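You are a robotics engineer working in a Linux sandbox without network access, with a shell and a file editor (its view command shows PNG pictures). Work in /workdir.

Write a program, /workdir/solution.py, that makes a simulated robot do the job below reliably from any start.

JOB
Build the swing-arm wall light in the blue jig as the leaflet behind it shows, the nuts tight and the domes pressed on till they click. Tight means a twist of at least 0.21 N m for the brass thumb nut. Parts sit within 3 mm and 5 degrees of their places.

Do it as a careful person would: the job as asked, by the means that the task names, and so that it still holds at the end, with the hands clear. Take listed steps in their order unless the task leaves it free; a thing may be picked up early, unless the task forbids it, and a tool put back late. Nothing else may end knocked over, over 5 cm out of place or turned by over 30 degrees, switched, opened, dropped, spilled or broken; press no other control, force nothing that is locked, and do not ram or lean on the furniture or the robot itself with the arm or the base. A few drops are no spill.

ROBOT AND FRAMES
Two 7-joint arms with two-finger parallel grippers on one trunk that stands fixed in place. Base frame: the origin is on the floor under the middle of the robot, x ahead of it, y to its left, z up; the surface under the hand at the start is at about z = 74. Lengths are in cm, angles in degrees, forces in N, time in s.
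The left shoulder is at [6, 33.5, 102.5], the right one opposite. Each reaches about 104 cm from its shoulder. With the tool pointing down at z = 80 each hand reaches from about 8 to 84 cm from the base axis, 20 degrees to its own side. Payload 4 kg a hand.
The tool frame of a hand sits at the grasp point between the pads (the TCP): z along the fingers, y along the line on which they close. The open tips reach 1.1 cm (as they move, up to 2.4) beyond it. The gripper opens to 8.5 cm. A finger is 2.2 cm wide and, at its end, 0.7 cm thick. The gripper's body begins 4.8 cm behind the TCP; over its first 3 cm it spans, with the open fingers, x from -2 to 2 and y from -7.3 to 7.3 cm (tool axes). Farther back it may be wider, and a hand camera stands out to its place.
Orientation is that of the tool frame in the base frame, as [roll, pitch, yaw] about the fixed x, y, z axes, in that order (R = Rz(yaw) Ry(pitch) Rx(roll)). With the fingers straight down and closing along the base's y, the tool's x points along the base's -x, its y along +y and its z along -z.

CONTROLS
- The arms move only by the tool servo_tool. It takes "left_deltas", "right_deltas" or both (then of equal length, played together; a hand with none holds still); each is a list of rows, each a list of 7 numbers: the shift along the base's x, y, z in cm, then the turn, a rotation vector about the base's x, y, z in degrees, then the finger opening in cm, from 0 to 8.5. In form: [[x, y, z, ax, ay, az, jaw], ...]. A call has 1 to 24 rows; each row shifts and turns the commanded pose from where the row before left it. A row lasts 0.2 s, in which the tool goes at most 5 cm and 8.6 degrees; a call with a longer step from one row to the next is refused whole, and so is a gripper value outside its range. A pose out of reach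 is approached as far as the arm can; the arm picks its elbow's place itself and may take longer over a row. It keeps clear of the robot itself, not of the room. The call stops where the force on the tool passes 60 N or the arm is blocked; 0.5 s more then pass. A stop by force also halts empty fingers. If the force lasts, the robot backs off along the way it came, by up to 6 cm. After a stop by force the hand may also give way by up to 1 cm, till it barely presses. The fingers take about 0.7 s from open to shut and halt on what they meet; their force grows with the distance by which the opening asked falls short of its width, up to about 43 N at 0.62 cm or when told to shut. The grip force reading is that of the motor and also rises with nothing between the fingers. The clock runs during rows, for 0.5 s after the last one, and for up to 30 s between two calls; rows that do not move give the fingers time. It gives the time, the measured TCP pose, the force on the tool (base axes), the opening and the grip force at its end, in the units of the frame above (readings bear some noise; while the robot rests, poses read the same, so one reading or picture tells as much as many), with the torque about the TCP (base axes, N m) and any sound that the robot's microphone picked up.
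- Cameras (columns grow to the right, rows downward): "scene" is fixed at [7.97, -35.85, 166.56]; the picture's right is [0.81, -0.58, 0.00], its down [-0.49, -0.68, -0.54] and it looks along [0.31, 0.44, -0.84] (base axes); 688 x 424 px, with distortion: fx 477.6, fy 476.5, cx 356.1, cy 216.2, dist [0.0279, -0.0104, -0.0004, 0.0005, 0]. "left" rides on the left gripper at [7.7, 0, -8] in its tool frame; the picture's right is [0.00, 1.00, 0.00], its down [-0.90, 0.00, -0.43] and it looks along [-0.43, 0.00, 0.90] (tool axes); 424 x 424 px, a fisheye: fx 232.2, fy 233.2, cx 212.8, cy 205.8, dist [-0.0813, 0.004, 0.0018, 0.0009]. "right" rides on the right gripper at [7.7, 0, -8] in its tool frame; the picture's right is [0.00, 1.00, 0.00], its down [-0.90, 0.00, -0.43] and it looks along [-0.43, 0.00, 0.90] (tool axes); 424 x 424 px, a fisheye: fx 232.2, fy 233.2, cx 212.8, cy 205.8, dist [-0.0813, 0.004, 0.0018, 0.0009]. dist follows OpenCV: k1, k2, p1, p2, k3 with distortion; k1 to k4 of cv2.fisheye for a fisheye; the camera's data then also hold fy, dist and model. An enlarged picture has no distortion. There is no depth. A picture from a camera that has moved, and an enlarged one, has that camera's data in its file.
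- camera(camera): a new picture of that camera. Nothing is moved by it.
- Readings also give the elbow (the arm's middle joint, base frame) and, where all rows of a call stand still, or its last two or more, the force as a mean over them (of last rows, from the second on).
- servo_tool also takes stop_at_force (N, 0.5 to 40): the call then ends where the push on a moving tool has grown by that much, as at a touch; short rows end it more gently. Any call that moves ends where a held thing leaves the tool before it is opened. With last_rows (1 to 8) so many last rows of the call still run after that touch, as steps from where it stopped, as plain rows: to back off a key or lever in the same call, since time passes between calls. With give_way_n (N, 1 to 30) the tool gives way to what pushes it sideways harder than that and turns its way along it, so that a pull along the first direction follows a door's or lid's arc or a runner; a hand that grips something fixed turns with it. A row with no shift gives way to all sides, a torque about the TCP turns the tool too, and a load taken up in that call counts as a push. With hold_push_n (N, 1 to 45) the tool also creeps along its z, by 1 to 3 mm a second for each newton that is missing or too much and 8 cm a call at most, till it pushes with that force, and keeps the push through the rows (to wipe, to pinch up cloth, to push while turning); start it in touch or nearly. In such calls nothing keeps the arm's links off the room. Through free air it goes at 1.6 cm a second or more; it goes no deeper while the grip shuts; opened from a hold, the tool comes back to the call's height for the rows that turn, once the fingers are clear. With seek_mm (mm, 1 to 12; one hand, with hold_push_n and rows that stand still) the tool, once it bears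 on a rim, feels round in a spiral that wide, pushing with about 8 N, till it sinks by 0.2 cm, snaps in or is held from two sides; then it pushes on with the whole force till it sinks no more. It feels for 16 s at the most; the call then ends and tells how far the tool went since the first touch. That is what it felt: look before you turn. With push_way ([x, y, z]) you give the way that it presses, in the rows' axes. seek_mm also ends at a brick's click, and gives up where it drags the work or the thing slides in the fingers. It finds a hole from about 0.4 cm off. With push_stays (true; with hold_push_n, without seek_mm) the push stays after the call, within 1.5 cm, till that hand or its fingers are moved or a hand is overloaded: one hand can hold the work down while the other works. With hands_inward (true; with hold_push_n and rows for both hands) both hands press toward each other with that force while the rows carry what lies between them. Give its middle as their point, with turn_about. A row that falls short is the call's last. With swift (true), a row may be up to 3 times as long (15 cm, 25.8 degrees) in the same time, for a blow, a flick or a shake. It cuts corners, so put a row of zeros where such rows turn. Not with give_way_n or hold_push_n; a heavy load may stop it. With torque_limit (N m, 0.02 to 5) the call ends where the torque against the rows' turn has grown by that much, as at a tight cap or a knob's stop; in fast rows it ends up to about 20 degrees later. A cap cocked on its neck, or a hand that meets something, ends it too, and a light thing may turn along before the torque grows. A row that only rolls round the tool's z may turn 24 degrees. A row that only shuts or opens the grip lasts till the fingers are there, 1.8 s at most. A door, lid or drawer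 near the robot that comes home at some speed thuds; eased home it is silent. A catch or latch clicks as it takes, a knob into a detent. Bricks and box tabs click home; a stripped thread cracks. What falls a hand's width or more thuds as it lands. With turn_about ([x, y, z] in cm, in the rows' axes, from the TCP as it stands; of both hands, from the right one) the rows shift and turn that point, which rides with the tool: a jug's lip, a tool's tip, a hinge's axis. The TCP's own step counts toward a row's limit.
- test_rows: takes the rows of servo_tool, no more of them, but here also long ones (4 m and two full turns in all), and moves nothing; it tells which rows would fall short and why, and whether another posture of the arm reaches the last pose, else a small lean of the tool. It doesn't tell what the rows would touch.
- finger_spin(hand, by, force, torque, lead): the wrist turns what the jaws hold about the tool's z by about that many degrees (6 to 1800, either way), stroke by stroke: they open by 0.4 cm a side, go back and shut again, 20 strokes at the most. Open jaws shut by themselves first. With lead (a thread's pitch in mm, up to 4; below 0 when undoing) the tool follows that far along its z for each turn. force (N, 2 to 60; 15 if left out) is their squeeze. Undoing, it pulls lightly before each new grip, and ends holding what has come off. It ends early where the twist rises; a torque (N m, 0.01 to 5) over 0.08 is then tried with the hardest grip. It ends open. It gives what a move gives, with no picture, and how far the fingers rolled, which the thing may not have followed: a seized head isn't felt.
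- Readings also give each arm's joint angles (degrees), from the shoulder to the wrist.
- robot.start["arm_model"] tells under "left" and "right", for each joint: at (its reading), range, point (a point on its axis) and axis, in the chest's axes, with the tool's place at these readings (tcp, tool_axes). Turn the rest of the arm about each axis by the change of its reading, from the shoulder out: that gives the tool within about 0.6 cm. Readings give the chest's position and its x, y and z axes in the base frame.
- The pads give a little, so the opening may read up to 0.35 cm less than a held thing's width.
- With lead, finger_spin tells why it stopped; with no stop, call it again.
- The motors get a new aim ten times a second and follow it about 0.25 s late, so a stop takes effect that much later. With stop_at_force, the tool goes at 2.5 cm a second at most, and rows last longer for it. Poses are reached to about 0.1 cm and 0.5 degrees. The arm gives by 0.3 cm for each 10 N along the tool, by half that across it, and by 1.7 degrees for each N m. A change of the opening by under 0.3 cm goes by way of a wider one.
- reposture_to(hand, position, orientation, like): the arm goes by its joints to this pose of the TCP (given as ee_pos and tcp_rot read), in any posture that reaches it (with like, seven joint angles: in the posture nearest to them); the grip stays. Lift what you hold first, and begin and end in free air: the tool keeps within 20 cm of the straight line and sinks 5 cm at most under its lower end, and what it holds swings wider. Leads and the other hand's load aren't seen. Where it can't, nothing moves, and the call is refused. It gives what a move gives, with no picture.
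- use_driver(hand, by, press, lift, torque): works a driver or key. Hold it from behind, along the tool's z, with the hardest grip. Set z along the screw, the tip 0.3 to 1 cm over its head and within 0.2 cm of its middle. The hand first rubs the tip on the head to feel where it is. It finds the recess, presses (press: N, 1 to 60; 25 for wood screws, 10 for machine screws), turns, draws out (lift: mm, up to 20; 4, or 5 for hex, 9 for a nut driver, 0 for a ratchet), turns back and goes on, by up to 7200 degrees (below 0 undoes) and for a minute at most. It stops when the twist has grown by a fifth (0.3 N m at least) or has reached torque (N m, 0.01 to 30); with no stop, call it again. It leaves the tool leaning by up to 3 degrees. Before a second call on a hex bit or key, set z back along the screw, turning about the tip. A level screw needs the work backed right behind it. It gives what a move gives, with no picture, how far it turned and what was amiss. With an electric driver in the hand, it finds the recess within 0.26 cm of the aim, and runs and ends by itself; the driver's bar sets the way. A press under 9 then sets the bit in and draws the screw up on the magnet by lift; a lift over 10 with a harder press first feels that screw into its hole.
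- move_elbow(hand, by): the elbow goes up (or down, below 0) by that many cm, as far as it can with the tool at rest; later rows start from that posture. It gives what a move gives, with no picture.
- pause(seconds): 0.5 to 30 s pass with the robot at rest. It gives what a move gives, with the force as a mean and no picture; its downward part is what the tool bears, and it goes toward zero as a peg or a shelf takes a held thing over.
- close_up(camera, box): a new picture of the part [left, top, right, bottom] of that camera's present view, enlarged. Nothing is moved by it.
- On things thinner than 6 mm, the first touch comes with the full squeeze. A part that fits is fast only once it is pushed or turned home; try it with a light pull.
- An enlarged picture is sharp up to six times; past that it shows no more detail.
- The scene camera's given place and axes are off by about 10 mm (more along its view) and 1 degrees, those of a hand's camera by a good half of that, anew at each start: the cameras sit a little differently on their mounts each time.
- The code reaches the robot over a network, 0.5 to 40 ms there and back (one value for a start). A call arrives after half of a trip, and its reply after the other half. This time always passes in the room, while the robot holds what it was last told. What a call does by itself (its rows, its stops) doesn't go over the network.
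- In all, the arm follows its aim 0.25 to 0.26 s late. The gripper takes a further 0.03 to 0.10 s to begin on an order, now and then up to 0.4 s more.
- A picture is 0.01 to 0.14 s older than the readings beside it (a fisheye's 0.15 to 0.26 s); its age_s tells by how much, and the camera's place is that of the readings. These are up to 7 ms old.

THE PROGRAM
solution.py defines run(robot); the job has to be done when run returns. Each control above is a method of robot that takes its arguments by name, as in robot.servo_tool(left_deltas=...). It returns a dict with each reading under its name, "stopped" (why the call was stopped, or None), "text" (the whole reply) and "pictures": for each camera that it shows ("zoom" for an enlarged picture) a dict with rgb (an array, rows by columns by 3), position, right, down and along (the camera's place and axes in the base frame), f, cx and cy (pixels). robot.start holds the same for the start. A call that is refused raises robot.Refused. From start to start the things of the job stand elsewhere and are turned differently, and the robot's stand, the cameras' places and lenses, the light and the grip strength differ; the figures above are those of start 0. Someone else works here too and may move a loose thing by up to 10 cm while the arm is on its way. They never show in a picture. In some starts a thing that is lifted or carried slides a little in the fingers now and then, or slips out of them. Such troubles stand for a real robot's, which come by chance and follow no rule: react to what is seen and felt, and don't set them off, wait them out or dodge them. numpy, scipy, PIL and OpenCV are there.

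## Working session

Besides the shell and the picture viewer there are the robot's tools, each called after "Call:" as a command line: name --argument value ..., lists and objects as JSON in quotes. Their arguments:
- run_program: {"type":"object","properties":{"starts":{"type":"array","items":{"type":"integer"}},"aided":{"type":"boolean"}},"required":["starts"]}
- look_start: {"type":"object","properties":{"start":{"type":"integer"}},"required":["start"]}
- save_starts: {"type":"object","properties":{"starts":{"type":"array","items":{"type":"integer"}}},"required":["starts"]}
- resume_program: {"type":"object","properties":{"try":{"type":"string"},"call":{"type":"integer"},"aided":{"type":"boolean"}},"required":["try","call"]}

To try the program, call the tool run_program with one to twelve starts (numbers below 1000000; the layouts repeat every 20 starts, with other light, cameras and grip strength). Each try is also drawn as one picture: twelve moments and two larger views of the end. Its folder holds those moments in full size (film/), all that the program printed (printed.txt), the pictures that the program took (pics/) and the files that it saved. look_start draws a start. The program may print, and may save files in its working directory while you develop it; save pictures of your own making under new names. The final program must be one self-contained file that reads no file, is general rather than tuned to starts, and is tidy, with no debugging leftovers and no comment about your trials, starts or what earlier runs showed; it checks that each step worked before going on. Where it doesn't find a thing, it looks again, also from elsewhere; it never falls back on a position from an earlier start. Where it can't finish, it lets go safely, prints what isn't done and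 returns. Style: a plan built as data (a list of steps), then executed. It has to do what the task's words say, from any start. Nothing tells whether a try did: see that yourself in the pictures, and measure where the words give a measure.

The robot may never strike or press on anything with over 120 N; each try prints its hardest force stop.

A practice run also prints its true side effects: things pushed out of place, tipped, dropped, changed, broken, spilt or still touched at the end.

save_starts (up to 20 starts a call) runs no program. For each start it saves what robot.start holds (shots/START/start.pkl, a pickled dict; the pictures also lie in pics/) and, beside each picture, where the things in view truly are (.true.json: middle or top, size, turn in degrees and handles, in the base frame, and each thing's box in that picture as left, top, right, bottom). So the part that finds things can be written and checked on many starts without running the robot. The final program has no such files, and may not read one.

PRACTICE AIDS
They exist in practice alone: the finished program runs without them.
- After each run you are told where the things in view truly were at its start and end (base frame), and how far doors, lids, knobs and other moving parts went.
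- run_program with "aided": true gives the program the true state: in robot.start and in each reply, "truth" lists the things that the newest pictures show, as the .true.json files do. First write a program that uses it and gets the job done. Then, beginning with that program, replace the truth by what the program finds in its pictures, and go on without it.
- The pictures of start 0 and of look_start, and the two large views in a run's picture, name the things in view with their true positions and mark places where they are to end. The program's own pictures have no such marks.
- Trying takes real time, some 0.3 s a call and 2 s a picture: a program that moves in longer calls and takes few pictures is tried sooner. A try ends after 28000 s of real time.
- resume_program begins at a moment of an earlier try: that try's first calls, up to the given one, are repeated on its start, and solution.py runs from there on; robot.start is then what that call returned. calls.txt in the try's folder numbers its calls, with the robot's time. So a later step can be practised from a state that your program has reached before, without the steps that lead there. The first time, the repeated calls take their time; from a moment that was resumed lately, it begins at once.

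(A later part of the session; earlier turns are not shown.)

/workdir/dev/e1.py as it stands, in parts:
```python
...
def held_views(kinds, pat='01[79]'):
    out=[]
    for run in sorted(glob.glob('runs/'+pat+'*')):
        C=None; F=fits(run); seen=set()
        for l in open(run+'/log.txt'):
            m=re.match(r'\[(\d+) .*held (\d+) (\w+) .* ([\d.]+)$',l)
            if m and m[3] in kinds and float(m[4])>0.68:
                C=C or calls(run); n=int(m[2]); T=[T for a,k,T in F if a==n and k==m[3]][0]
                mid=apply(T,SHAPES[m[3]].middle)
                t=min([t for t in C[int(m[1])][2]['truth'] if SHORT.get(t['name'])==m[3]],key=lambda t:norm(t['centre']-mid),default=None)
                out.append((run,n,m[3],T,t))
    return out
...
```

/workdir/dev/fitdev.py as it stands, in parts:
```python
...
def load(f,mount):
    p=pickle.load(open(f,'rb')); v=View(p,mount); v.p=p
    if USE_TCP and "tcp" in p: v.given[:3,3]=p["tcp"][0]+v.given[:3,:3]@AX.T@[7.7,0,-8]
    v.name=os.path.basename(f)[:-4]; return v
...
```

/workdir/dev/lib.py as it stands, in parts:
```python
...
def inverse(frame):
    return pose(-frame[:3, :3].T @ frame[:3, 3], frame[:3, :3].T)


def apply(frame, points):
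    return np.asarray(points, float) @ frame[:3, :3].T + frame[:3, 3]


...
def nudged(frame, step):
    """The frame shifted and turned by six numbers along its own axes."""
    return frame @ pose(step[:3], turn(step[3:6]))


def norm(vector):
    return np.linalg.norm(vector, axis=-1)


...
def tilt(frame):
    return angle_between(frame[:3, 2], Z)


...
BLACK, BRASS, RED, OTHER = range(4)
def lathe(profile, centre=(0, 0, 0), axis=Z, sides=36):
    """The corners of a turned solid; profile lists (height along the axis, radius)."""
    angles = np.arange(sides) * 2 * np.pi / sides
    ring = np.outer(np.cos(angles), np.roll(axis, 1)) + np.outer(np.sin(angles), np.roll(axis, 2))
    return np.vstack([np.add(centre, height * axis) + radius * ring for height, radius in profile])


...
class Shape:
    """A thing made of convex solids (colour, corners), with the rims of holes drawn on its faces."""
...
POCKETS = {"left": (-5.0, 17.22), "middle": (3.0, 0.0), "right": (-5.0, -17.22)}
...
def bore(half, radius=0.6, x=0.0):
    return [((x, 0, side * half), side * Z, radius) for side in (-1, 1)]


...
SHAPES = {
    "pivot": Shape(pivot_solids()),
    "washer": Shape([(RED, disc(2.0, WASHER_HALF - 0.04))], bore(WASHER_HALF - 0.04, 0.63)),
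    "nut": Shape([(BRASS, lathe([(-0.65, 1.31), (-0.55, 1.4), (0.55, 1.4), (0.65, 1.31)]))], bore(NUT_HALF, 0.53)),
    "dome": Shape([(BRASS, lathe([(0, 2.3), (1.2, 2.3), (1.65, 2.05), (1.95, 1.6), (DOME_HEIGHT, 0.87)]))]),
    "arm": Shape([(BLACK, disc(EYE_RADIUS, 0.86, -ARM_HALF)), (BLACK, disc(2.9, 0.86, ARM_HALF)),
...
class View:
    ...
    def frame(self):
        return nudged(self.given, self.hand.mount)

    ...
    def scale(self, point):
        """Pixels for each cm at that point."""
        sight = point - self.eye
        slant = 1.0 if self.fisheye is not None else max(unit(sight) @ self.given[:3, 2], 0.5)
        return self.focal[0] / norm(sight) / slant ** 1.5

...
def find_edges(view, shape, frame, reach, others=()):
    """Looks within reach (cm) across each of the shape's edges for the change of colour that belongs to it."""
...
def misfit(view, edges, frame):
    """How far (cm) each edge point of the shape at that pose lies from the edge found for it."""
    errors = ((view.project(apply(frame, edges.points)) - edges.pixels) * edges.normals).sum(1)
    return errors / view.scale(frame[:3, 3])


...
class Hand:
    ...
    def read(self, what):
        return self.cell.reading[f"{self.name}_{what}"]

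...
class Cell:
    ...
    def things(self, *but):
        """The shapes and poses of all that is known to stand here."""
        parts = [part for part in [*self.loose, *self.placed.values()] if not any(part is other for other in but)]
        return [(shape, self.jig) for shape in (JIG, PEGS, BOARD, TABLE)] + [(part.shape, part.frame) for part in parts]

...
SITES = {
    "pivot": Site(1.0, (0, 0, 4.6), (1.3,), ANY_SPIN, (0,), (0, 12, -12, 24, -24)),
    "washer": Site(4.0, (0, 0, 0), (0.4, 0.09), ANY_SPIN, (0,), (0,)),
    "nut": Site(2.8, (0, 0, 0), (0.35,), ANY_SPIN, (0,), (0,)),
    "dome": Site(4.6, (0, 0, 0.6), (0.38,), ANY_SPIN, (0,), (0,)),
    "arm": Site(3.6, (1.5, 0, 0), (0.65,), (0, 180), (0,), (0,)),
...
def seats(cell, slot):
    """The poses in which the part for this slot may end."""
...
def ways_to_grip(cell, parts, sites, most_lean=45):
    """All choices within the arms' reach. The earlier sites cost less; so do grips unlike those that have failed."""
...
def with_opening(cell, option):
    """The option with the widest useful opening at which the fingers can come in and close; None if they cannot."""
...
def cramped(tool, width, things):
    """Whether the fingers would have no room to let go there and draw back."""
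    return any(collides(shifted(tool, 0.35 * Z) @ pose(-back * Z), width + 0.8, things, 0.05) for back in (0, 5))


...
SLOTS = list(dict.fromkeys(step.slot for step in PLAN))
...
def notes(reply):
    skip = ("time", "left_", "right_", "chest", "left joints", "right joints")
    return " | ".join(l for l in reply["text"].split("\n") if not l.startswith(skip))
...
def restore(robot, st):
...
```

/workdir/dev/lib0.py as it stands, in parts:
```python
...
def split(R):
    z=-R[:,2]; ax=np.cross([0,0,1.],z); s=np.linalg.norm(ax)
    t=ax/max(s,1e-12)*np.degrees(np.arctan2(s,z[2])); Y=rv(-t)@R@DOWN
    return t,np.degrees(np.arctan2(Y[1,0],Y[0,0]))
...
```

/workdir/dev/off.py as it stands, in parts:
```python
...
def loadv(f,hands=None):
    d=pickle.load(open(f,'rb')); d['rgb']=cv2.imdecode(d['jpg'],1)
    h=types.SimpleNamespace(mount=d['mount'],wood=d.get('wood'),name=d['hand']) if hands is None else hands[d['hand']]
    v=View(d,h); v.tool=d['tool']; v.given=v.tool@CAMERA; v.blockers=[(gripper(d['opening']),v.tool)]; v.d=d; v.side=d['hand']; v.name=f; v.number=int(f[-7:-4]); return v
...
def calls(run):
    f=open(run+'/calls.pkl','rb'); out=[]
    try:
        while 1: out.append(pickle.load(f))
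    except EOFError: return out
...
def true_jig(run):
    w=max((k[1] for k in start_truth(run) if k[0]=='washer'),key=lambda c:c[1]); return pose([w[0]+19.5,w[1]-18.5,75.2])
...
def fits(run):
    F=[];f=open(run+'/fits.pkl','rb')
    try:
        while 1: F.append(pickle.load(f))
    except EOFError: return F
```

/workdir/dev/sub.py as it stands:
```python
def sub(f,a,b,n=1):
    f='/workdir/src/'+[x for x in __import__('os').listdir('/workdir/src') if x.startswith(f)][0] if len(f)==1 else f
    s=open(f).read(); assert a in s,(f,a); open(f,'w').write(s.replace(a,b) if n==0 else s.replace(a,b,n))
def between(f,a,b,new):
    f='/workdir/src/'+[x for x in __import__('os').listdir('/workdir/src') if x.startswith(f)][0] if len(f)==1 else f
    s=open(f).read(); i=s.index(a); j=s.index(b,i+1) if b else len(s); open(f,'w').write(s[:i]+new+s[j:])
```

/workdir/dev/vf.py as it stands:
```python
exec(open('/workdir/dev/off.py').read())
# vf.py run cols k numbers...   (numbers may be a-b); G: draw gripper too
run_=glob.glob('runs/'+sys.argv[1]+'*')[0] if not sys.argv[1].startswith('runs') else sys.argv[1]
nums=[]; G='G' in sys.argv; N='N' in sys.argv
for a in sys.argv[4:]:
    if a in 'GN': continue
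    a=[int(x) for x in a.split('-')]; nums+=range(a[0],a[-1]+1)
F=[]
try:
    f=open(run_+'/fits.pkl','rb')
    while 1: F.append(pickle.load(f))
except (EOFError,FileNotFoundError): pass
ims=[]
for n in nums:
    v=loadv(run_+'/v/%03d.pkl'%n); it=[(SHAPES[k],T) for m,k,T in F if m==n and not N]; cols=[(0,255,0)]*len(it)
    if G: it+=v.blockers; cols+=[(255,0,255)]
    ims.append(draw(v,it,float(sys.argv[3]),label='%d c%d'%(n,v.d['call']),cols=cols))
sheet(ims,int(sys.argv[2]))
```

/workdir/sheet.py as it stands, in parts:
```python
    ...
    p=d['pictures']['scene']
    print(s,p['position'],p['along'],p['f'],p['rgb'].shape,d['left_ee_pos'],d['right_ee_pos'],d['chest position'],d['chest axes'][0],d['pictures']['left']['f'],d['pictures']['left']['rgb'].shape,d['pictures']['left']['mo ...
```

View /workdir/view/v.png

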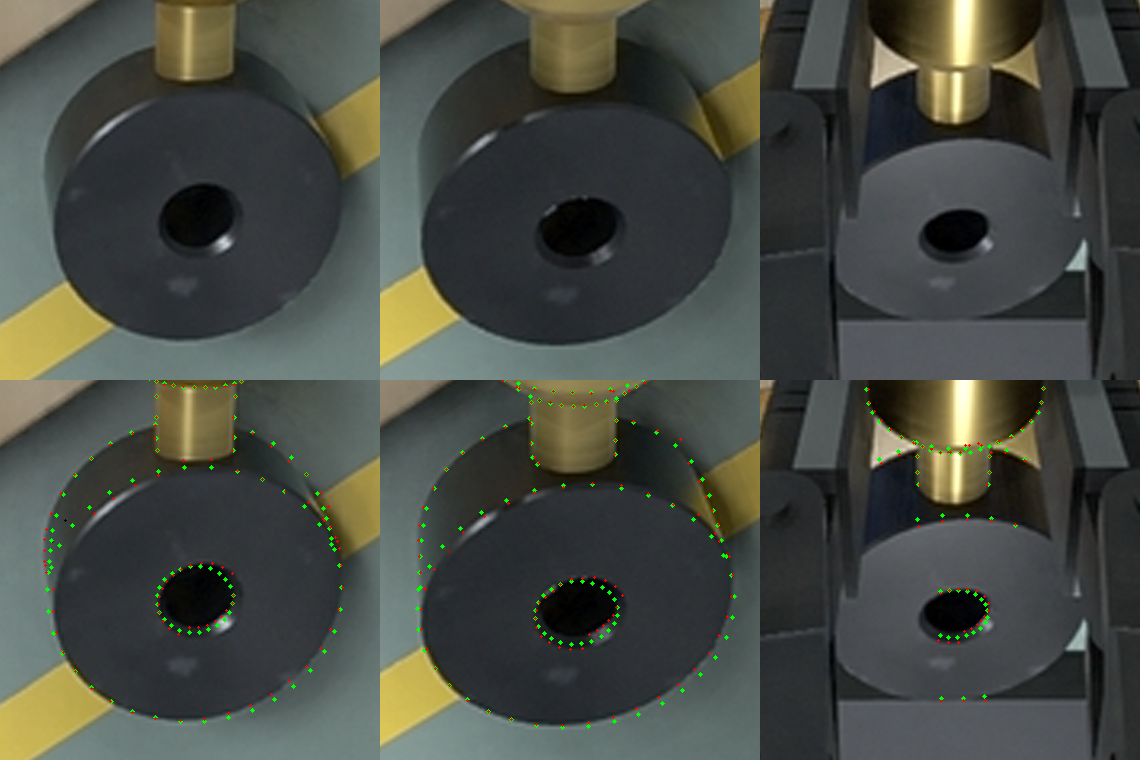

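```bash
cd /workdir && sed -i "s/        C=None; F=fits(run); seen=set()/        if not os.path.exists(run+'\/fits.pkl'): continue\n        C=None; F=fits(run)/" dev/e1.py && python3 dev/e1.py lamp bracket
```

```text
47
```

View /workdir/view/v.png

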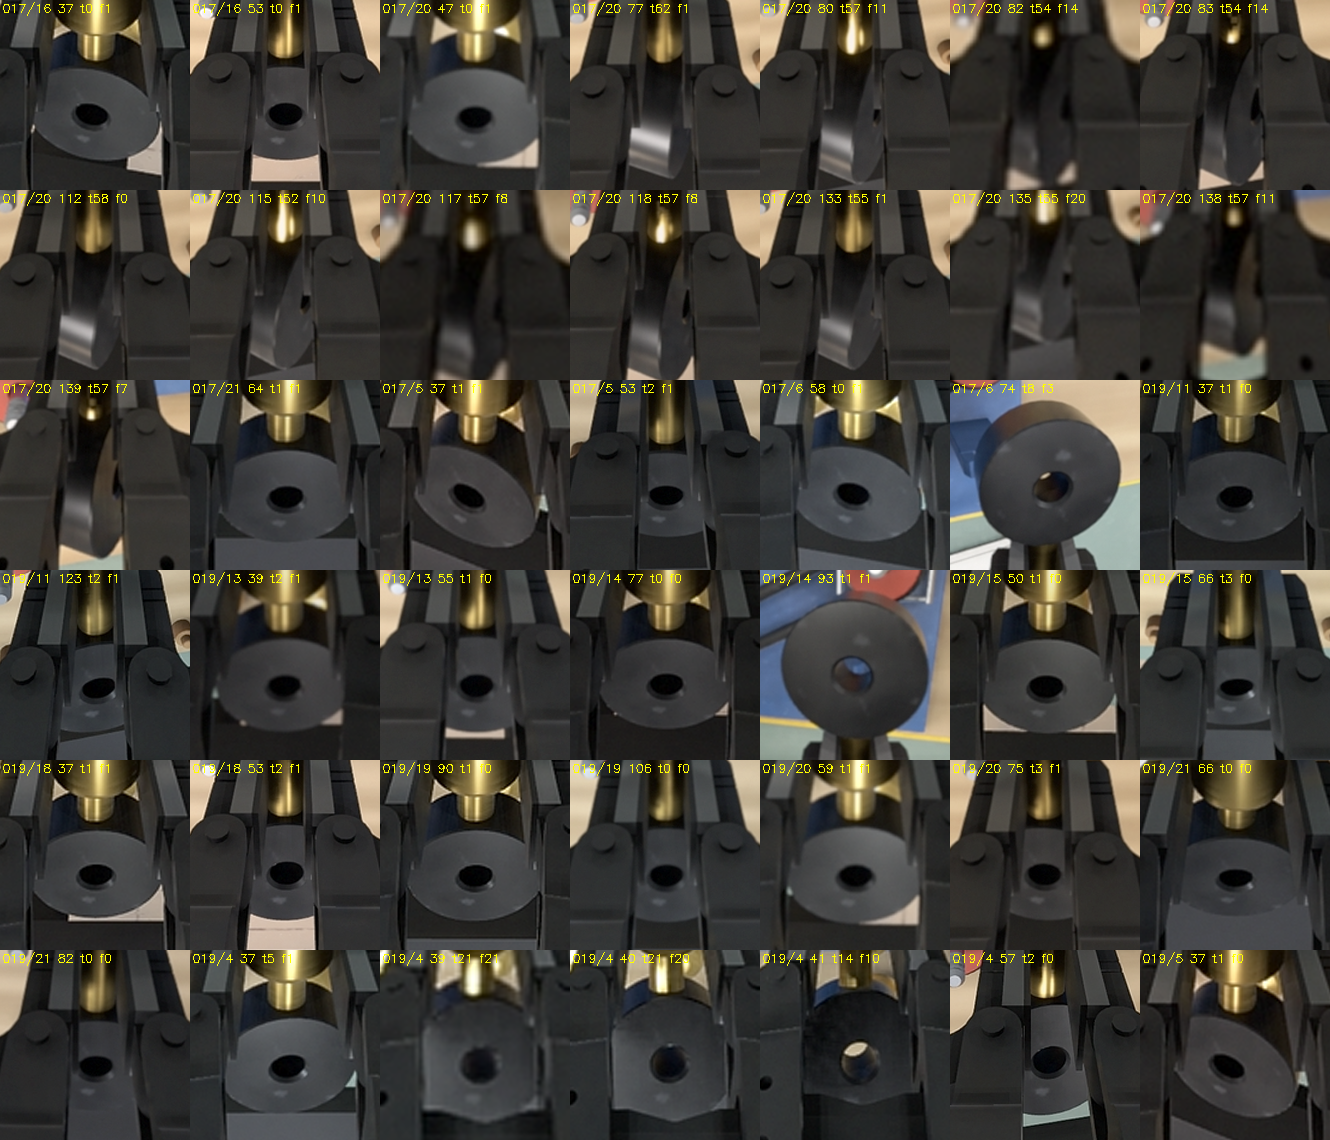

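```bash
cd /workdir && cat > dev/e2.py <<'E'
exec(open('/workdir/dev/e1.py').read())
def eye_shape(rims):
    return Shape([(BLACK, lathe([(-0.86,2.3),(0.86,2.3)]))], rims, spacing=0.2)
E1=eye_shape(bore(0.86,0.6))
def scan(views,T,shape,rolls=np.arange(-14,14.1,1.0),others=()):
    sc=[]
    for r in rolls:
        f=nudged(T,[0,0,0,r,0,0]); s=0
        for v in views:
            slack=0.03+0.5/v.scale(f[:3,3]); e=find_edges(v,shape,f,2.5*slack,others)
            if e is not None: s+=(e.strength*np.exp(-(misfit(v,e,f)/slack)**2)).sum()
        sc.append(s)
    sc=np.array(sc); w=np.exp((sc/sc.max()-1)*25); return (rolls*w).sum()/w.sum(), sc.max()/np.median(sc)
for run,n,k,T,t in held_views(['lamp','bracket']):
    if tilt(T)>4 or t['tilt']>10: continue
    F=fits(run); tr=[(m,TT) for m,kk,TT in F if kk==k and n-3<m<n]
    if len(tr)<2: continue
    vs=[loadv(run+'/v/%03d.pkl'%m) for m,_ in tr]; T0=tr[-1][1]
    v=loadv(run+'/v/%03d.pkl'%n); own=[(Shape(list(zip(SHAPES[k].colours,SHAPES[k].solids))[1:]),T)]
    a=scan(vs,T0,E1,others=[(own[0][0],T0)]); b=scan([v],T,E1,others=own); v.blockers=[]; c=scan([v],T,E1,others=own)
    print(run[5:],k,n,'true tilt',t['tilt'],'fit tilt %.1f'%tilt(T),'range %.1f'%np.ptp(t['foot_top_z']),'| before %.1f (%.2f) held %.1f (%.2f) unblocked %.1f (%.2f)'%(*a,*b,*c))
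E
python3 dev/e2.py
```

```text
017_start16 lamp 37 true tilt 0 fit tilt 1.1 range 5.8 | before 0.1 (1.71) held 2.0 (1.30) unblocked -2.0 (1.22)
017_start16 bracket 53 true tilt 0 fit tilt 0.7 range 5.6 | before -0.0 (1.80) held -4.9 (1.13) unblocked -5.8 (1.20)
017_start20 lamp 47 true tilt 0 fit tilt 0.8 range 5.8 | before -0.3 (1.85) held 1.3 (1.14) unblocked 3.8 (1.20)
017_start21 lamp 64 true tilt 1 fit tilt 0.9 range 5.9 | before 0.0 (1.87) held -1.9 (1.30) unblocked 0.6 (1.39)
017_start5 lamp 37 true tilt 1 fit tilt 0.8 range 6.0 | before -0.2 (1.72) held -3.3 (1.54) unblocked 0.0 (1.73)
017_start5 bracket 53 true tilt 2 fit tilt 0.5 range 5.8 | before 0.1 (1.61) held 2.9 (1.49) unblocked 0.0 (1.28)
017_start6 lamp 58 true tilt 0 fit tilt 0.9 range 5.8 | before 0.1 (1.74) held 2.1 (1.45) unblocked 0.3 (1.25)
017_start6 bracket 74 true tilt 8 fit tilt 3.4 range 6.6 | before 5.5 (1.18) held 3.9 (1.45) unblocked 3.9 (1.45)
019_start11 lamp 37 true tilt 1 fit tilt 0.3 range 5.9 | before -0.0 (1.54) held -1.4 (1.25) unblocked 1.1 (1.66)
019_start11 bracket 123 true tilt 2 fit tilt 0.9 range 5.9 | before -1.2 (1.62) held -2.2 (1.58) unblocked -2.0 (1.68)
019_start13 lamp 39 true tilt 2 fit tilt 1.0 range 5.9 | before 1.9 (1.54) held -1.5 (1.27) unblocked 0.4 (1.40)
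019_start13 bracket 55 true tilt 1 fit tilt 0.3 range 5.6 | before -1.0 (1.50) held 0.7 (1.39) unblocked -0.2 (1.39)
019_start14 lamp 77 true tilt 0 fit tilt 0.3 range 5.8 | before -0.3 (1.81) held -0.9 (1.60) unblocked -0.6 (1.40)
019_start14 bracket 93 true tilt 1 fit tilt 0.5 range 5.7 | before 0.6 (1.61) held -0.3 (1.74) unblocked -0.3 (1.74)
019_start15 lamp 50 true tilt 1 fit tilt 0.3 range 5.8 | before -0.3 (1.65) held -5.2 (1.16) unblocked -2.2 (1.39)
019_start15 bracket 66 true tilt 3 fit tilt 0.4 range 6.0 | before 0.1 (1.92) held 2.4 (1.56) unblocked 2.3 (1.55)
019_start18 lamp 37 true tilt 1 fit tilt 1.3 range 5.8 | before -0.2 (1.74) held 0.7 (1.30) unblocked -4.3 (1.19)
019_start18 bracket 53 true tilt 2 fit tilt 0.8 range 5.8 | before -0.1 (1.65) held -1.2 (1.53) unblocked -0.5 (1.12)
019_start19 lamp 90 true tilt 1 fit tilt 0.3 range 5.8 | before -1.1 (1.38) held -1.3 (1.46) unblocked 2.4 (1.75)
019_start19 bracket 106 true tilt 0 fit tilt 0.1 range 5.6 | before 0.0 (1.90) held 1.0 (1.27) unblocked 0.1 (1.69)
019_start20 lamp 59 true tilt 1 fit tilt 0.8 range 5.8 | before -0.2 (1.79) held -0.2 (1.32) unblocked 2.7 (1.70)
019_start20 bracket 75 true tilt 3 fit tilt 0.9 range 6.0 | before -0.0 (1.84) held -7.0 (1.54) unblocked -6.6 (1.26)
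019_start21 lamp 66 true tilt 0 fit tilt 0.2 range 5.8 | before -0.3 (2.11) held -1.6 (1.87) unblocked -0.8 (1.50)
019_start21 bracket 82 true tilt 0 fit tilt 0.3 range 5.7 | before -1.4 (1.44) held 1.5 (1.43) unblocked -1.9 (1.23)
019_start4 lamp 37 true tilt 5 fit tilt 0.8 range 6.2 | before 4.4 (1.55) held 1.2 (1.12) unblocked 5.0 (1.43)
019_start4 bracket 57 true tilt 2 fit tilt 0.3 range 5.9 | before 0.2 (1.40) held 5.5 (1.30) unblocked 5.8 (1.23)
019_start5 lamp 37 true tilt 1 fit tilt 0.4 range 5.9 | before -0.1 (1.74) held -3.1 (1.50) unblocked -0.1 (1.68)
019_start5 bracket 53 true tilt 0 fit tilt 0.2 range 5.7 | before -0.2 (1.60) held 2.6 (1.32) unblocked -0.5 (1.52)
019_start8 lamp 52 true tilt 1 fit tilt 0.3 range 5.9 | before -0.1 (1.74) held 0.1 (1.55) unblocked -0.5 (1.82)
019_start8 bracket 68 true tilt 4 fit tilt 1.1 range 6.2 | before 0.0 (1.84) held 0.0 (1.25) unblocked -3.2 (1.14)
019_start9 lamp 37 true tilt 1 fit tilt 0.5 range 5.9 | before -0.1 (1.77) held 1.0 (1.40) unblocked 0.3 (1.68)
019_start9 bracket 53 true tilt 1 fit tilt 0.4 range 5.8 | before 0.0 (1.83) held -3.0 (1.53) unblocked -4.1 (1.34)
```

```bash
cd /workdir && cat > /tmp/t.py <<'E'
exec(open('/workdir/dev/off.py').read())
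import re
for run in sorted(glob.glob('runs/019*')):
    C=calls(run); L=open(run+'/log.txt').read().split('\n')
    for j,l in enumerate(L):
        m=re.match(r'\[(\d+) .*lowered pivot left (\S+) (\[.*?\])',l)
        if m:
            i=int(m[1]); n,kw,r=C[i]; h=list(kw)[0].split('_')[0]; p=C[i-1][2]
            T=lambda r:[(t['centre'],t['yaw'],t['tilt']) for t in r['truth'] if 'pivot' in t['name'] and norm(np.array(t['centre'][:2])-r[h+'_ee_pos'][:2])<2]
            jig=true_jig(run); t=T(r)[0]; pk=min((apply(jig,(*q,0)) for q in POCKETS.values()),key=lambda q:norm(q[:2]-t[0][:2]))
            print(run[14:],i,h[0],m[2],m[3],'true off',(t[0]-pk)[:2],t[1:],'drift',(np.array(r[h+'_ee_pos'])-p[h+'_ee_pos'])[:2],(np.array(r[h+'_tcp_rot'])-p[h+'_tcp_rot']+180)%360-180, *( (r[h+'_force'],r[h+'_wrist_torque']) if float(m[2])>.2 else ()))
E
python3 /tmp/t.py
```

```text
11 83 r 0.020 [ 0.03 -0.05] true off [0.1  0.02] (-89.0, 1) drift [ 0.09 -0.07] [ 0.  -0.1  0. ]
11 107 l 0.058 [-0.01 -0.07] true off [-0.1  -0.02] (-90.0, 0) drift [-0.02 -0.06] [ 0.  -0.1  0. ]
11 131 r 0.548 [0.11 0.09] true off [0.1 0.1] (117.0, 0) drift [0.08 0.02] [-0.1 -0.1  0. ] [0.6, 0.5, 0.2] [-0.05, 0.02, 0.02]
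13 84 r 0.034 [ 0.03 -0.01] true off [0.   0.02] (-89.0, 0) drift [0.08 0.01] [ 0.  -0.1  0. ]
13 113 l 0.070 [0.04 0.02] true off [ 0.   -0.02] (-91.0, 0) drift [0.02 0.07] [-0.1  0.   0. ]
13 134 l 0.097 [0.03 0.09] true off [-0.1  0.1] (-90.0, 0) drift [0.09 0.08] [ 0.1 -0.2  0. ]
14 84 r 0.037 [-0.01 -0.01] true off [0.   0.02] (-89.0, 0) drift [ 0.09 -0.07] [ 0.  -0.1 -0.1]
14 113 l 0.092 [ 0. -0.] true off [0.   0.08] (-91.0, 0) drift [ 0.   -0.09] [-0.3 -0.4 -0.1]
14 196 l 0.090 [ 0.03 -0.03] true off [0. 0.] (-91.0, 0) drift [ 0.05 -0.04] [ 0.1 -0.5 -0.4]
15 128 r 0.016 [-0.01 -0.04] true off [ 0.   -0.08] (-90.0, 0) drift [-0.04 -0.03] [ 0.  -0.1  0. ]
15 154 l 0.093 [-0.02 -0.04] true off [-0.1  -0.02] (-90.0, 0) drift [-0.03 -0.02] [ 0.4 -0.2  0.1]
15 176 l 0.101 [0.03 0.01] true off [0. 0.] (-91.0, 0) drift [0.01 0.01] [-0.2  0.  -0.1]
18 85 r 0.490 [-0.06  0.01] true off [-0.1   0.02] (-90.0, 0) drift [-0.02 -0.03] [0.  0.1 0. ] [-0.8, -0.2, -1.0] [0.01, 0.02, 0.01]
18 114 l 0.025 [0.05 0.03] true off [0.   0.08] (-91.0, 0) drift [ 0.01 -0.05] [-0.1  0.  -0.1]
18 143 r 0.090 [0.06 0.05] true off [0.  0.1] (-91.0, 0) drift [0.02 0.07] [-0.1  0.   0. ]
19 83 r 0.027 [ 0.04 -0.01] true off [0.   0.02] (-90.0, 0) drift [ 0.08 -0.03] [-0.2 -0.1  0. ]
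19 108 l 0.074 [-0.02 -0.02] true off [-0.1   0.08] (-90.0, 0) drift [ 0.01 -0.04] [-0.1 -0.1  0. ]
19 231 r 0.010 [-0.42  0.  ] true off [ -8.5  -11.12] (91.0, 39) drift [ 0.03 -0.03] [ 0.   0.  -0.1]
19 277 l 0.061 [ 0.02 -0.04] true off [0. 0.] (90.0, 0) drift [-0.02 -0.03] [0. 0. 0.]
20 84 r 0.059 [ 0.   -0.04] true off [-0.1   0.02] (-90.0, 0) drift [-0.05 -0.02] [-0.2 -0.4 -0.1]
20 112 l 0.124 [0.06 0.01] true off [0.   0.08] (-90.0, 0) drift [0.05 0.03] [0. 0. 0.]
20 134 l 0.130 [0.03 0.03] true off [-0.1  0.1] (-91.0, 1) drift [-0.03  0.05] [ 0.  -0.6  0. ]
21 84 r 0.019 [-0.05 -0.07] true off [ 0.   -0.08] (-90.0, 0) drift [-0.04 -0.16] [ 0.  -0.1  0. ]
21 111 l 0.548 [-0.12 -0.03] true off [-0.2  -0.02] (-90.0, 2) drift [-0.06  0.03] [0. 0. 0.] [-0.2, -1.0, -0.4] [0.0, 0.03, -0.02]
21 175 l 0.602 [-0.14 -0.06] true off [-0.2  0. ] (-91.0, 2) drift [-0.15 -0.12] [-0.1 -0.1  0.3] [1.1, 0.7, -0.5] [-0.03, 0.02, -0.01]
21 249 l 0.153 [ 0.09 -0.1 ] true off [0. 0.] (-90.0, 0) drift [ 0.09 -0.04] [-0.1  0.1  0. ]
4 82 r 0.006 [ 0. -0.] true off [0.   0.02] (-90.0, 0) drift [0.02 0.05] [-0.1 -0.2  0.1]
4 107 l 0.007 [-0.01 -0.1 ] true off [ 0.   -0.02] (90.0, 0) drift [ 0.   -0.08] [0.  0.  0.1]
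4 135 r 0.012 [ 0.11 -0.11] true off [0.1 0. ] (-90.0, 0) drift [ 0.01 -0.12] [0.  0.1 0. ]
5 83 r 0.041 [0.07 0.1 ] true off [0.   0.02] (-90.0, 0) drift [-0.03  0.11] [-0.1  0.1  0. ]
5 108 l 0.072 [0.03 0.03] true off [0.   0.08] (-91.0, 0) drift [0.04 0.07] [-0.1 -0.1  0. ]
5 133 r 0.036 [ 0.03 -0.05] true off [ 0.  -0.1] (-90.0, 0) drift [-0.05 -0.02] [-0.3 -0.3  0.2]
8 85 r -0.011 [ 0.04 -0.04] true off [0.   0.02] (-89.0, 0) drift [ 0.02 -0.03] [0. 0. 0.]
8 111 l 0.081 [-0.01 -0.09] true off [-0.1  -0.02] (-90.0, 0) drift [ 0.01 -0.01] [ 0.1 -0.1  0. ]
8 133 l 0.076 [ 0.   -0.17] true off [0. 0.] (-91.0, 0) drift [ 0.04 -0.17] [0. 0. 0.]
9 81 r 0.018 [0.07 0.06] true off [0.1  0.02] (-89.0, 0) drift [0.02 0.07] [ 0.  -0.1  0. ]
9 108 l 0.054 [ 0.04 -0.03] true off [ 0.1  -0.02] (-91.0, 1) drift [ 0.04 -0.02] [0.  0.  0.1]
9 135 r 0.106 [ 0.08 -0.06] true off [ 0.  -0.1] (-90.0, 0) drift [ 0.08 -0.11] [0.1 0.  0. ]
```

```bash
cd /workdir && awk -F'[][ ]' '$2>=240 && $2<=330' runs/019_start11/log.txt | grep -v -E "settled|short:" | cut -c1-190 | head -24; python3 dev/vf.py 019_start11 4 0.75 47-48 62-63 G
```

```text
[240 343s]    confirm 46 washer ('left',) [ 0.1  -0.02  0.01] [ 0.14 -0.39 -0.02] 0.947 0.450
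[240 343s]    pivot 46 [ 0.09 -0.08] 0.396 True 0.879
[243 351s] PICK washer right [31.99  5.74 76.63] 6.649 6.000 (0, 0, 0) -120.000 [ 0. -0.  0.] lean 0
[246 356s]    track 47 washer [31.99  5.71 76.63] 0.000 2.426 0.985
[249 359s]    track 48 washer [31.99  5.71 76.63] 0.000 2.261 0.962
[254 365s]    gripped washer 2.250 41.900 [ 0.53 -0.33 -0.43] [-0.4  -0.13 -0.14] [-8.3, 2.8, 7.6]
[254 365s] TROUBLE put on the washer (middle) the fingers did not close on the washer
[259 370s]    confirm 49 washer ('middle',) [-0.04 -0.03  0.  ] [0.05 0.   0.  ] 0.129 0.450
[262 374s]    confirm 50 washer ('middle',) [-0.05  0.03  0.06] [ 0.   -0.03  0.  ] 0.140 0.450
[265 378s]    confirm 51 washer ('middle',) [0.03 0.02 0.08] [ 0.03  0.01 -0.  ] 0.127 0.450
[268 385s]    confirm 52 washer ('left',) [ 0.04 -0.04  0.19] [ 0.07 -0.15 -0.02] 0.929 0.450
[268 385s]    pivot 52 [ 0.04 -0.05] 0.281 True 0.886
[271 388s]    confirm 53 washer ('right',) [ 0.01 -0.    0.27] [ 0.08  0.07 -0.01] 0.926 0.450
[271 388s]    pivot 53 [ 0.02 -0.05] 0.234 True 0.742
[297 414s]    missing {} 59
[297 414s] survey washer 0.91 [32.   5.7 76.6] 0; bracket 0.89 [43.7 33.7 76.6] 20; arm 0.92 [ 45.3 -31.9  76.1] 0; nut 0.91 [ 31.7 -16.6  75.9] 0; nut 0.88 [31.7 -9.3 75.9] 0; nut 0.88 [ 31
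[297 414s]    vs truth:
[300 436s] PICK washer right [32.04  5.73 76.63] 6.643 6.000 (0, 0, 0) -150.000 [ 0. -0.  0.] lean 0
[303 441s]    track 62 washer [32.03  5.67 76.63] 0.000 2.267 0.968
[306 444s]    track 63 washer [32.03  5.67 76.63] 0.000 2.356 0.954
[311 450s]    gripped washer 1.470 41.700 [ 0.16 -0.23 -0.3 ] [-0.54 -0.46  0.06] [-2.6, 0.3, 5.7]
[311 450s] TROUBLE put on the washer (middle) the fingers did not close on the washer
[316 458s]    confirm 64 washer ('middle',) [-0.01 -0.01 -0.01] [ 0.05 -0.02 -0.  ] 0.084 0.450
[319 462s]    confirm 65 washer ('middle',) [-0.03  0.02  0.04] [-0.02 -0.   -0.  ] 0.127 0.450
```

View /workdir/view/v.png

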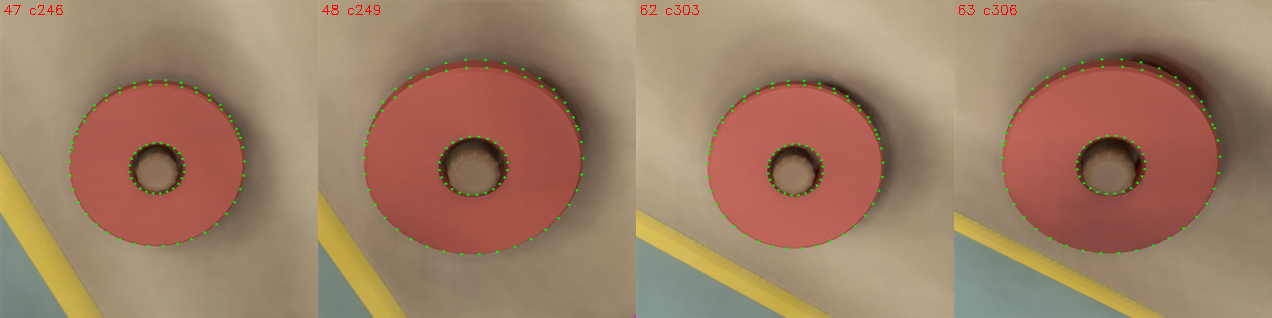

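```bash
cd /workdir && cat > /tmp/t.py <<'E'
exec(open('/workdir/dev/off.py').read())
import re
run='runs/019_start11'; C=calls(run)
for i in list(range(249,256))+list(range(307,313)):
    n,kw,r=C[i]
    if 'time' in r:
        print(i,n,[k for k in kw][1:],len(kw.get('right_deltas',[])), np.sum(kw.get('right_deltas',[[0]*7]),0)[:3], r['right_ee_pos'],r['right_tcp_rot'],r['right_opening'],r['right_force'],r['right_joint angles'],[ (t['centre'],t['tilt']) for t in r['truth'] if 'washer' in t['name'] and t['centre'][2]<79], notes(r)[:200])
for run in sorted(glob.glob('runs/019*')):
    print(run, [re.sub(r'\s+',' ',l.split('gripped washer')[1].split('] [')[0]) for l in open(run+'/log.txt') if 'gripped washer' in l])
E
python3 /tmp/t.py
```

```text
250 servo_tool [] 1 [-0. -0. -0.] [31.42, 6.02, 81.68] [-179.8, 0.2, 62.2] 6.05 [0.2, -0.2, 0.1] [46.0, 38.8, -16.2, 99.9, 14.4, 43.6, -7.1] [([32.0, 5.7, 76.6], 0)] 
251 servo_tool [] 1 [ 0.4  -0.22  0.23] [31.83, 5.71, 81.91] [-179.8, 0.2, 62.2] 6.05 [0.2, -0.5, 0.5] [45.3, 38.6, -16.4, 99.8, 14.4, 43.9, -6.5] [([32.0, 5.7, 76.6], 0)] 
252 servo_tool [] 1 [ 0.11 -0.    0.06] [31.91, 5.7, 81.95] [179.7, 0.1, 62.3] 6.05 [-0.1, 0.6, 0.5] [45.7, 38.5, -16.0, 99.9, 14.7, 43.8, -6.9] [([32.0, 5.7, 76.6], 0)] 
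253 servo_tool ['stop_at_force'] 11 [ 0.    0.   -3.15] [31.93, 5.7, 78.81] [179.7, 0.1, 62.2] 6.05 [0.6, 0.6, 0.8] [46.6, 41.6, -14.7, 101.1, 15.9, 39.4, -7.9] [([32.0, 5.7, 76.6], 0)] 
254 servo_tool [] 1 [0. 0. 0.] [31.46, 6.04, 79.23] [-179.7, -0.3, 62.4] 2.25 [-8.3, 2.8, 7.6] [46.4, 41.2, -15.4, 101.3, 15.4, 39.3, -7.7] [([32.1, 5.7, 76.7], 6)] 
255 servo_tool [] 1 [0. 0. 0.] [31.46, 6.04, 79.23] [-179.6, -0.3, 62.4] 3.36 [0.6, 0.0, 1.0] [46.3, 41.2, -15.5, 101.3, 15.3, 39.3, -7.6] [([32.0, 5.7, 76.6], 0)] 
307 servo_tool [] 1 [-0. -0.  0.] [31.67, 5.84, 81.71] [-179.9, 0.4, 32.0] 6.05 [-0.6, 0.4, 0.6] [44.3, 39.1, -18.3, 99.7, 16.2, 44.0, -38.5] [([32.0, 5.7, 76.6], 0)] 
308 servo_tool [] 1 [ 0.25 -0.12  0.2 ] [31.87, 5.78, 81.84] [-180.0, -0.2, 32.5] 6.05 [1.0, -0.3, -0.5] [43.3, 39.1, -19.7, 100.1, 18.0, 43.8, -39.6] [([32.0, 5.7, 76.6], 0)] 
309 servo_tool [] 1 [ 0.11 -0.08  0.11] [31.97, 5.64, 81.98] [-180.0, -0.1, 32.3] 6.05 [-0.2, -0.2, -0.7] [43.0, 38.9, -19.8, 100.1, 17.9, 44.0, -39.4] [([32.0, 5.7, 76.6], 0)] 
310 servo_tool ['stop_at_force'] 12 [ 0.    0.   -3.18] [32.02, 5.66, 78.72] [-180.0, -0.1, 32.3] 6.05 [-0.9, 0.1, 0.4] [44.1, 42.2, -18.1, 101.3, 19.2, 39.5, -40.5] [([32.0, 5.7, 76.6], 0)] 
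311 servo_tool [] 1 [0. 0. 0.] [31.87, 5.9, 79.1] [-179.3, 0.1, 32.3] 1.47 [-2.6, 0.3, 5.7] [43.5, 42.0, -18.8, 101.1, 18.6, 39.8, -39.8] [([31.7, 6.3, 77.0], 58)] 
312 servo_tool [] 1 [0. 0. 0.] [31.87, 5.9, 79.11] [-179.3, -0.2, 32.4] 2.6 [-0.4, -0.1, 0.3] [43.6, 41.8, -18.7, 101.4, 18.8, 39.4, -40.1] [([31.7, 6.3, 76.8], 49)] 
runs/019_start11 [' 3.990 41.600 [ 0.15 0.02 -0.06', ' 4.000 40.900 [-0.07 0.12 -0.05', ' 2.250 41.900 [ 0.53 -0.33 -0.43', ' 1.470 41.700 [ 0.16 -0.23 -0.3 ', ' 3.960 40.600 [ 0.01 -0.06 -0.09', ' 0.020 32.200 [-0.02 -0.05 -0.38', ' 0.000 31.700 [ 0.01 -0. -0.38', ' 3.950 41.100 [-0.05 -0.1 -0.02']
runs/019_start13 [' 4.030 34.700 [-0.02 0. -0.09', ' 3.930 34.200 [ 0. 0.01 -0.02', ' 3.980 34.700 [ 0. -0.07 0.06']
runs/019_start14 [' 3.980 44.200 [-0.1 -0.01 -0.05', ' 3.970 44.000 [ 0.04 0. -0.07', ' 3.960 44.100 [-0. -0.08 -0.05']
runs/019_start15 [' 4.020 25.300 [ 0.01 -0. 0.02', ' 3.970 25.300 [ 0.11 -0.02 -0.09', ' 4.010 25.900 [-0.01 0.11 -0.19']
runs/019_start18 [' 3.990 30.800 [0.04 0.1 0. ', ' 3.940 30.400 [ 0.02 0.03 -0.02', ' 3.940 30.400 [-0.04 -0.07 0.03']
runs/019_start19 [' 3.960 20.600 [0.06 0.09 0.03', ' 3.970 21.000 [-0.05 -0.1 -0.09', ' 3.930 20.400 [-0. -0.03 0. ']
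runs/019_start20 [' 3.950 32.600 [-0.06 -0.15 0.2 ', ' 3.960 33.100 [ 0.02 -0.06 0.06', ' 3.970 32.200 [-0.04 -0.03 -0.02']
runs/019_start21 [' 3.960 30.000 [0.04 0.15 0. ', ' 3.970 30.200 [0.11 0.03 0.03', ' 3.950 29.200 [-0.06 -0.28 -0.04']
runs/019_start4 [' 3.950 23.600 [-0.03 -0.07 0.03', ' 4.010 23.500 [-0.05 -0.04 -0.03', ' 3.930 23.400 [-0.02 -0.11 -0.17']
runs/019_start5 [' 3.950 38.700 [ 0.09 -0.1 0.02', ' 3.960 38.900 [ 0.06 -0.1 -0.05', ' 3.950 38.700 [-0.01 -0.05 0.08']
runs/019_start8 [' 3.980 28.900 [-0.11 -0.02 -0.06', ' 3.980 29.800 [ 0.06 -0.02 -0.05', ' 3.970 29.800 [-0.03 0.13 0.04']
runs/019_start9 [' 3.980 33.500 [-0.02 -0.05 0.02', ' 4.010 33.800 [0.01 0. 0.02', ' 3.900 33.600 [ 0.03 0.09 -0.1 ']
```

```bash
cd /workdir && cat > /tmp/t.py <<'E'
exec(open('/workdir/dev/off.py').read())
import re
for run in sorted(glob.glob('runs/019*')):
    C=calls(run); out=[]
    for l in open(run+'/log.txt'):
        m=re.match(r'\[(\d+) .*gripped washer',l)
        if m:
            n,kw,r=C[int(m[1])-1]; h=list(kw)[0].split('_')[0]; out.append('%s %.2f'%(h[0],r[h+'_ee_pos'][2]))
        m=re.match(r'.*lowered washer left (\S+)',l)
        if m: out.append('-> '+m[1]+';')
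    print(run,*out)
f=open('runs/019_start11/states.pkl','rb'); S={}
try:
    while 1: c,st=pickle.load(f); S[c]=st
except EOFError: pass
r=types.SimpleNamespace(start=dict(C[0]),count=0); cell=restore(r,S[240])
w=[p for p in cell.loose if p.kind=='washer'][0]; slot=[s for s in SLOTS if s[:2]==('washer',('middle',))][0]
print(apply(inverse(cell.jig),w.middle), [(s[:2],p.frame[2,3]-cell.jig[2,3]) for s,p in cell.placed.items()])
for o in sorted(ways_to_grip(cell,[w],[SITES['washer']]),key=lambda o:o.cost)[:6]:
    q=with_opening(cell,o); print(o.cost,o.grip[2,3],q and q.cost,[cramped(t@o.grip,4,cell.things(w)) for t in seats(cell,slot)][:12])
E
python3 /tmp/t.py
```

```text
runs/019_start11 r 78.49 -> 0.168; l 78.53 -> 0.193; r 78.81 r 78.72 r 78.73 -> -0.123; r 77.68 r 77.62 r 77.57 -> 4.024;
runs/019_start13 r 78.53 -> 0.163; l 78.45 -> 0.273; l 78.37 -> 0.312;
runs/019_start14 r 78.48 -> 3.526; l 78.38 -> 0.250; l 78.46 -> 0.189;
runs/019_start15 r 78.48 -> 0.201; l 78.61 -> 0.164; r 78.67 -> 0.016;
runs/019_start18 r 78.51 -> 0.217; l 78.51 -> 0.250; l 78.47 -> 0.236;
runs/019_start19 r 78.44 -> 0.295; l 78.54 -> 0.098; l 78.45 -> 0.227;
runs/019_start20 r 78.30 -> 3.580; l 78.46 -> 0.212; l 78.55 -> 0.136;
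runs/019_start21 r 78.54 -> 0.086; l 78.51 -> 0.217; r 78.57 -> 0.012;
runs/019_start4 r 78.37 -> 4.029; l 78.40 -> 0.308; r 78.52 -> 0.048;
runs/019_start5 r 78.42 -> 0.283; l 78.50 -> 0.152; l 78.37 -> 0.314;
runs/019_start8 r 78.47 -> 0.164; l 78.45 -> 0.186; l 78.40 -> 0.441;
runs/019_start9 r 78.49 -> 0.127; l 78.48 -> 0.181; r 78.64 -> 0.071;
[-19.51  11.22   1.36] [(('pivot', ('right',)), np.float64(2.682370453784813)), (('pivot', ('left',)), np.float64(2.6831501420835906)), (('pivot', ('middle',)), np.float64(2.679918040770673)), (('arm', ('left', 'middle')), np.float64(4.377049839246695)), (('lamp', ('right',)), np.float64(4.296181959887775)), (('washer', ('right',)), np.float64(5.414406609646122)), (('washer', ('left',)), np.float64(5.2879032864149735))]
0.0856540072250504 1.866723163551987 0.08565400722505023 [True, True, True, True, True, True, True, True, True, True, True, True]
0.08567299306395221 1.866723163551987 0.08567299306395215 [True, True, True, True, True, True, True, True, True, True, True, True]
0.0862067536585767 1.866723163551987 0.08620675365857666 [True, True, True, True, True, True, True, True, True, True, True, True]
0.08669533376542506 1.866723163551987 0.08669533376542526 [True, True, True, True, True, True, True, True, True, True, True, True]
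0.09055758874100917 1.866723163551987 0.09055758874100928 [True, True, True, True, True, True, True, True, True, True, True, True]
0.09281063088623281 1.8667231635519868 0.09281063088623265 [True, True, True, True, True, True, True, True, True, True, True, True]
```

```bash
cd /workdir && for s in 14 20; do grep -m1 -B9 -A7 "lowered washer left 3" runs/019_start$s/log.txt | grep -v short: | cut -c1-210; echo; done; grep -h "lowered" runs/019*/log.txt | awk '{k=$4; h=$6; if (k=="nut") bad=(h>1.3); else if (k=="dome"||k=="washer") bad=(h>0.9); else bad=(h>0.45); n[k]++; b[k]+=bad} END {for (k in n) print k, n[k], b[k]}'; grep "sought" runs/019*/log.txt | cut -c10-75
```

```text
[355 520s]    track 79 washer [36.97  3.37 76.57] 0.000 0.116 0.949
[358 523s]    track 80 washer [36.98  3.38 76.57] 0.000 -0.054 0.967
[360 524s]    settled 1 [0.03 0.02 0.06] [-0.07 -0.07  0.15]
[362 529s]    gripped washer 3.980 44.200 [-0.1  -0.01 -0.05] [-0.07 -0.07  0.05] [0.3, 0.6, 0.6]
[363 530s] STEP washer ('right',) 5.280
[366 534s]    held 81 washer moved [ 0.02 -0.01 -0.04] [-0.68 -0.11 -0.12] 0.765
[366 534s]    pivot 81 [ 0.02 -0.02] 0.048 True 0.904
[371 538s]    settled 2 [-0.04 -0.02  0.  ] [ 0.13  0.13 -0.06]
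[372 540s]    lowered washer left 3.526 [0.09 0.02] [-0.8, 0.4, -1.0]
[373 559s]    sought [ 0.21 -0.25  0.22] [-1.9, 5.5, 5.5] the right tool went since the first touch: [0.09, -0.34, 0.03]
[377 564s]    confirm 82 washer ('right',) [ 0.18 -0.16  0.08] [-0.17  0.14 -0.  ] 0.930 0.450
[377 564s]    pivot 82 [ 0.11 -0.13] 0.427 True 0.771
[380 566s] PICK washer left [37.   17.92 76.57] 2.771 6.000 (0, 0, 0) 150.000 [ 0. -0.  0.] lean 0
[383 570s]    track 83 washer [36.95 18.02 76.57] 0.000 0.771 0.933
[386 573s]    track 84 washer [36.95 18.01 76.57] 0.000 0.303 0.854
[388 574s]    settled 1 [0.08 0.   0.11] [-0.01 -0.22  0.  ]

[277 400s]    track 61 washer [36.98 13.39 76.68] 0.000 -1.300 0.937
[280 402s]    track 62 washer [36.97 13.4  76.68] 0.000 -1.057 0.972
[281 403s]    settled 0 [ 0.01 -0.05 -0.22] [ 0.19  0.12 -0.06]
[283 407s]    gripped washer 3.950 32.600 [-0.06 -0.15  0.2 ] [ 0.27  0.07 -0.16] [0.7, 0.1, -0.8]
[284 408s] STEP washer ('right',) 5.280
[287 412s]    held 63 washer moved [-0.08 -0.   -0.03] [-0.11  2.54  0.04] 0.769
[287 412s]    pivot 63 [ 0.03 -0.04] 0.276 True 0.882
[291 416s]    settled 2 [-0.02 -0.03  0.  ] [-0.02 -0.11 -0.03]
[292 418s]    lowered washer left 3.580 [ 0.11 -0.05] [0.4, 0.0, 0.7]
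[293 422s]    sought [ 0.12 -0.04  0.38] [-1.3, 0.2, 1.9] the right tool went since the first touch: [0.01, -0.02, -3.17] | stopped in row 2 (right hand): it sank and bears again, or is held from two sides; t
[297 426s]    confirm 64 washer ('right',) [0.15 0.03 0.16] [-0.28  0.23 -0.01] 0.944 0.450
[297 426s]    pivot 64 [ 0.07 -0.03] 0.324 True 0.778
[300 430s] PICK washer left [36.97 28.04 76.68] 2.896 6.000 (0, 0, 0) 165.000 [ 0. -0.  0.] lean 0
[303 433s]    track 65 washer [36.95 28.04 76.68] 0.000 -1.896 0.964
[306 435s]    track 66 washer [36.95 28.03 76.68] 0.000 -1.986 0.960
[308 436s]    settled 1 [ 0.   -0.01 -0.08] [-0.35 -0.1  -0.29]

nut 55 18
washer 37 4
arm 24 3
dome 30 1
bracket 12 0
lamp 16 3
pivot 38 4
start11/log.txt:[132 209s]    sought [-0.41  0.23  0.37] [2.4, -2.
start11/log.txt:[160 247s]    sought [-0.01  0.03  0.34] [0.6, -0.
start11/log.txt:[535 782s]    sought [-0.19 -0.2   0.43] [-0.2, -0
start11/log.txt:[589 846s]    sought [-0.09 -0.02  0.25] [-1.4, 0.
start11/log.txt:[802 1220s]    sought [-0.46 -0.08  1.3 ] [-1.1, -
start11/log.txt:[810 1235s]    sought [-0.45 -0.13  1.26] [0.5, 0.
start11/log.txt:[1263 2034s]    sought [-0.15 -0.08  1.37] [0.0, 0
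start11/log.txt:[1272 2049s]    sought [-0.37 -0.17  1.22] [0.1, 1
start14/log.txt:[373 559s]    sought [ 0.21 -0.25  0.22] [-1.9, 5.
start18/log.txt:[86 155s]    sought [-0.12  0.06 -0.03] [1.7, 0.4,
start18/log.txt:[495 784s]    sought [-0.18  0.26  0.81] [1.2, -10
start20/log.txt:[293 422s]    sought [ 0.12 -0.04  0.38] [-1.3, 0.
start21/log.txt:[112 178s]    sought [ 0.34 -0.03  0.3 ] [-1.6, 0.
start21/log.txt:[176 285s]    sought [-0.03  0.09  0.36] [-1.9, -1
start21/log.txt:[274 431s]    sought [ 0.22 -0.   -0.01] [-0.9, 1.
start4/log.txt:[188 256s]    sought [0.31 0.02 2.51] [0.4, -0.3, 1
start4/log.txt:[199 272s]    sought [ 0.12 -0.2   0.45] [-0.5, 0.3
start4/log.txt:[206 286s]    sought [ 0.   -0.08  0.16] [-0.6, -0.
start4/log.txt:[231 323s]    sought [0.13 0.25 0.77] [-1.5, 0.3, 1
start4/log.txt:[540 959s]    sought [-0.21  0.14  1.43] [6.5, 8.4,
start4/log.txt:[550 984s]    sought [-0.12  0.13  1.55] [1.7, 4.7,
start4/log.txt:[559 1005s]    sought [-0.93  0.3   1.76] [4.7, 0.6
start4/log.txt:[670 1198s]    sought [-0.61  0.36  1.5 ] [-0.7, -0
start4/log.txt:[678 1222s]    sought [-0.46  0.4   1.54] [0.1, 2.8
start4/log.txt:[686 1244s]    sought [-0.6   0.2   1.64] [5.7, 1.2
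start4/log.txt:[796 1441s]    sought [-0.32  0.47  1.45] [-5.6, -9
start4/log.txt:[805 1465s]    sought [-0.7   0.48  1.57] [-1.8, -8
start4/log.txt:[814 1489s]    sought [-0.2   0.36  1.62] [-1.8, 1.
start4/log.txt:[994 1929s]    sought [-0.72  0.45  1.55] [-1.0, -8
start4/log.txt:[1003 1953s]    sought [-0.72  0.46  1.55] [1.8, -0
start4/log.txt:[1012 1977s]    sought [-0.29  0.26  1.62] [2.5, 4.
start4/log.txt:[1717 4546s]    sought [ 0.26 -0.01  0.89] [0.3, 0.
start4/log.txt:[1807 4876s]    sought [-0.33  0.35  0.15] [0.3, 0.
```

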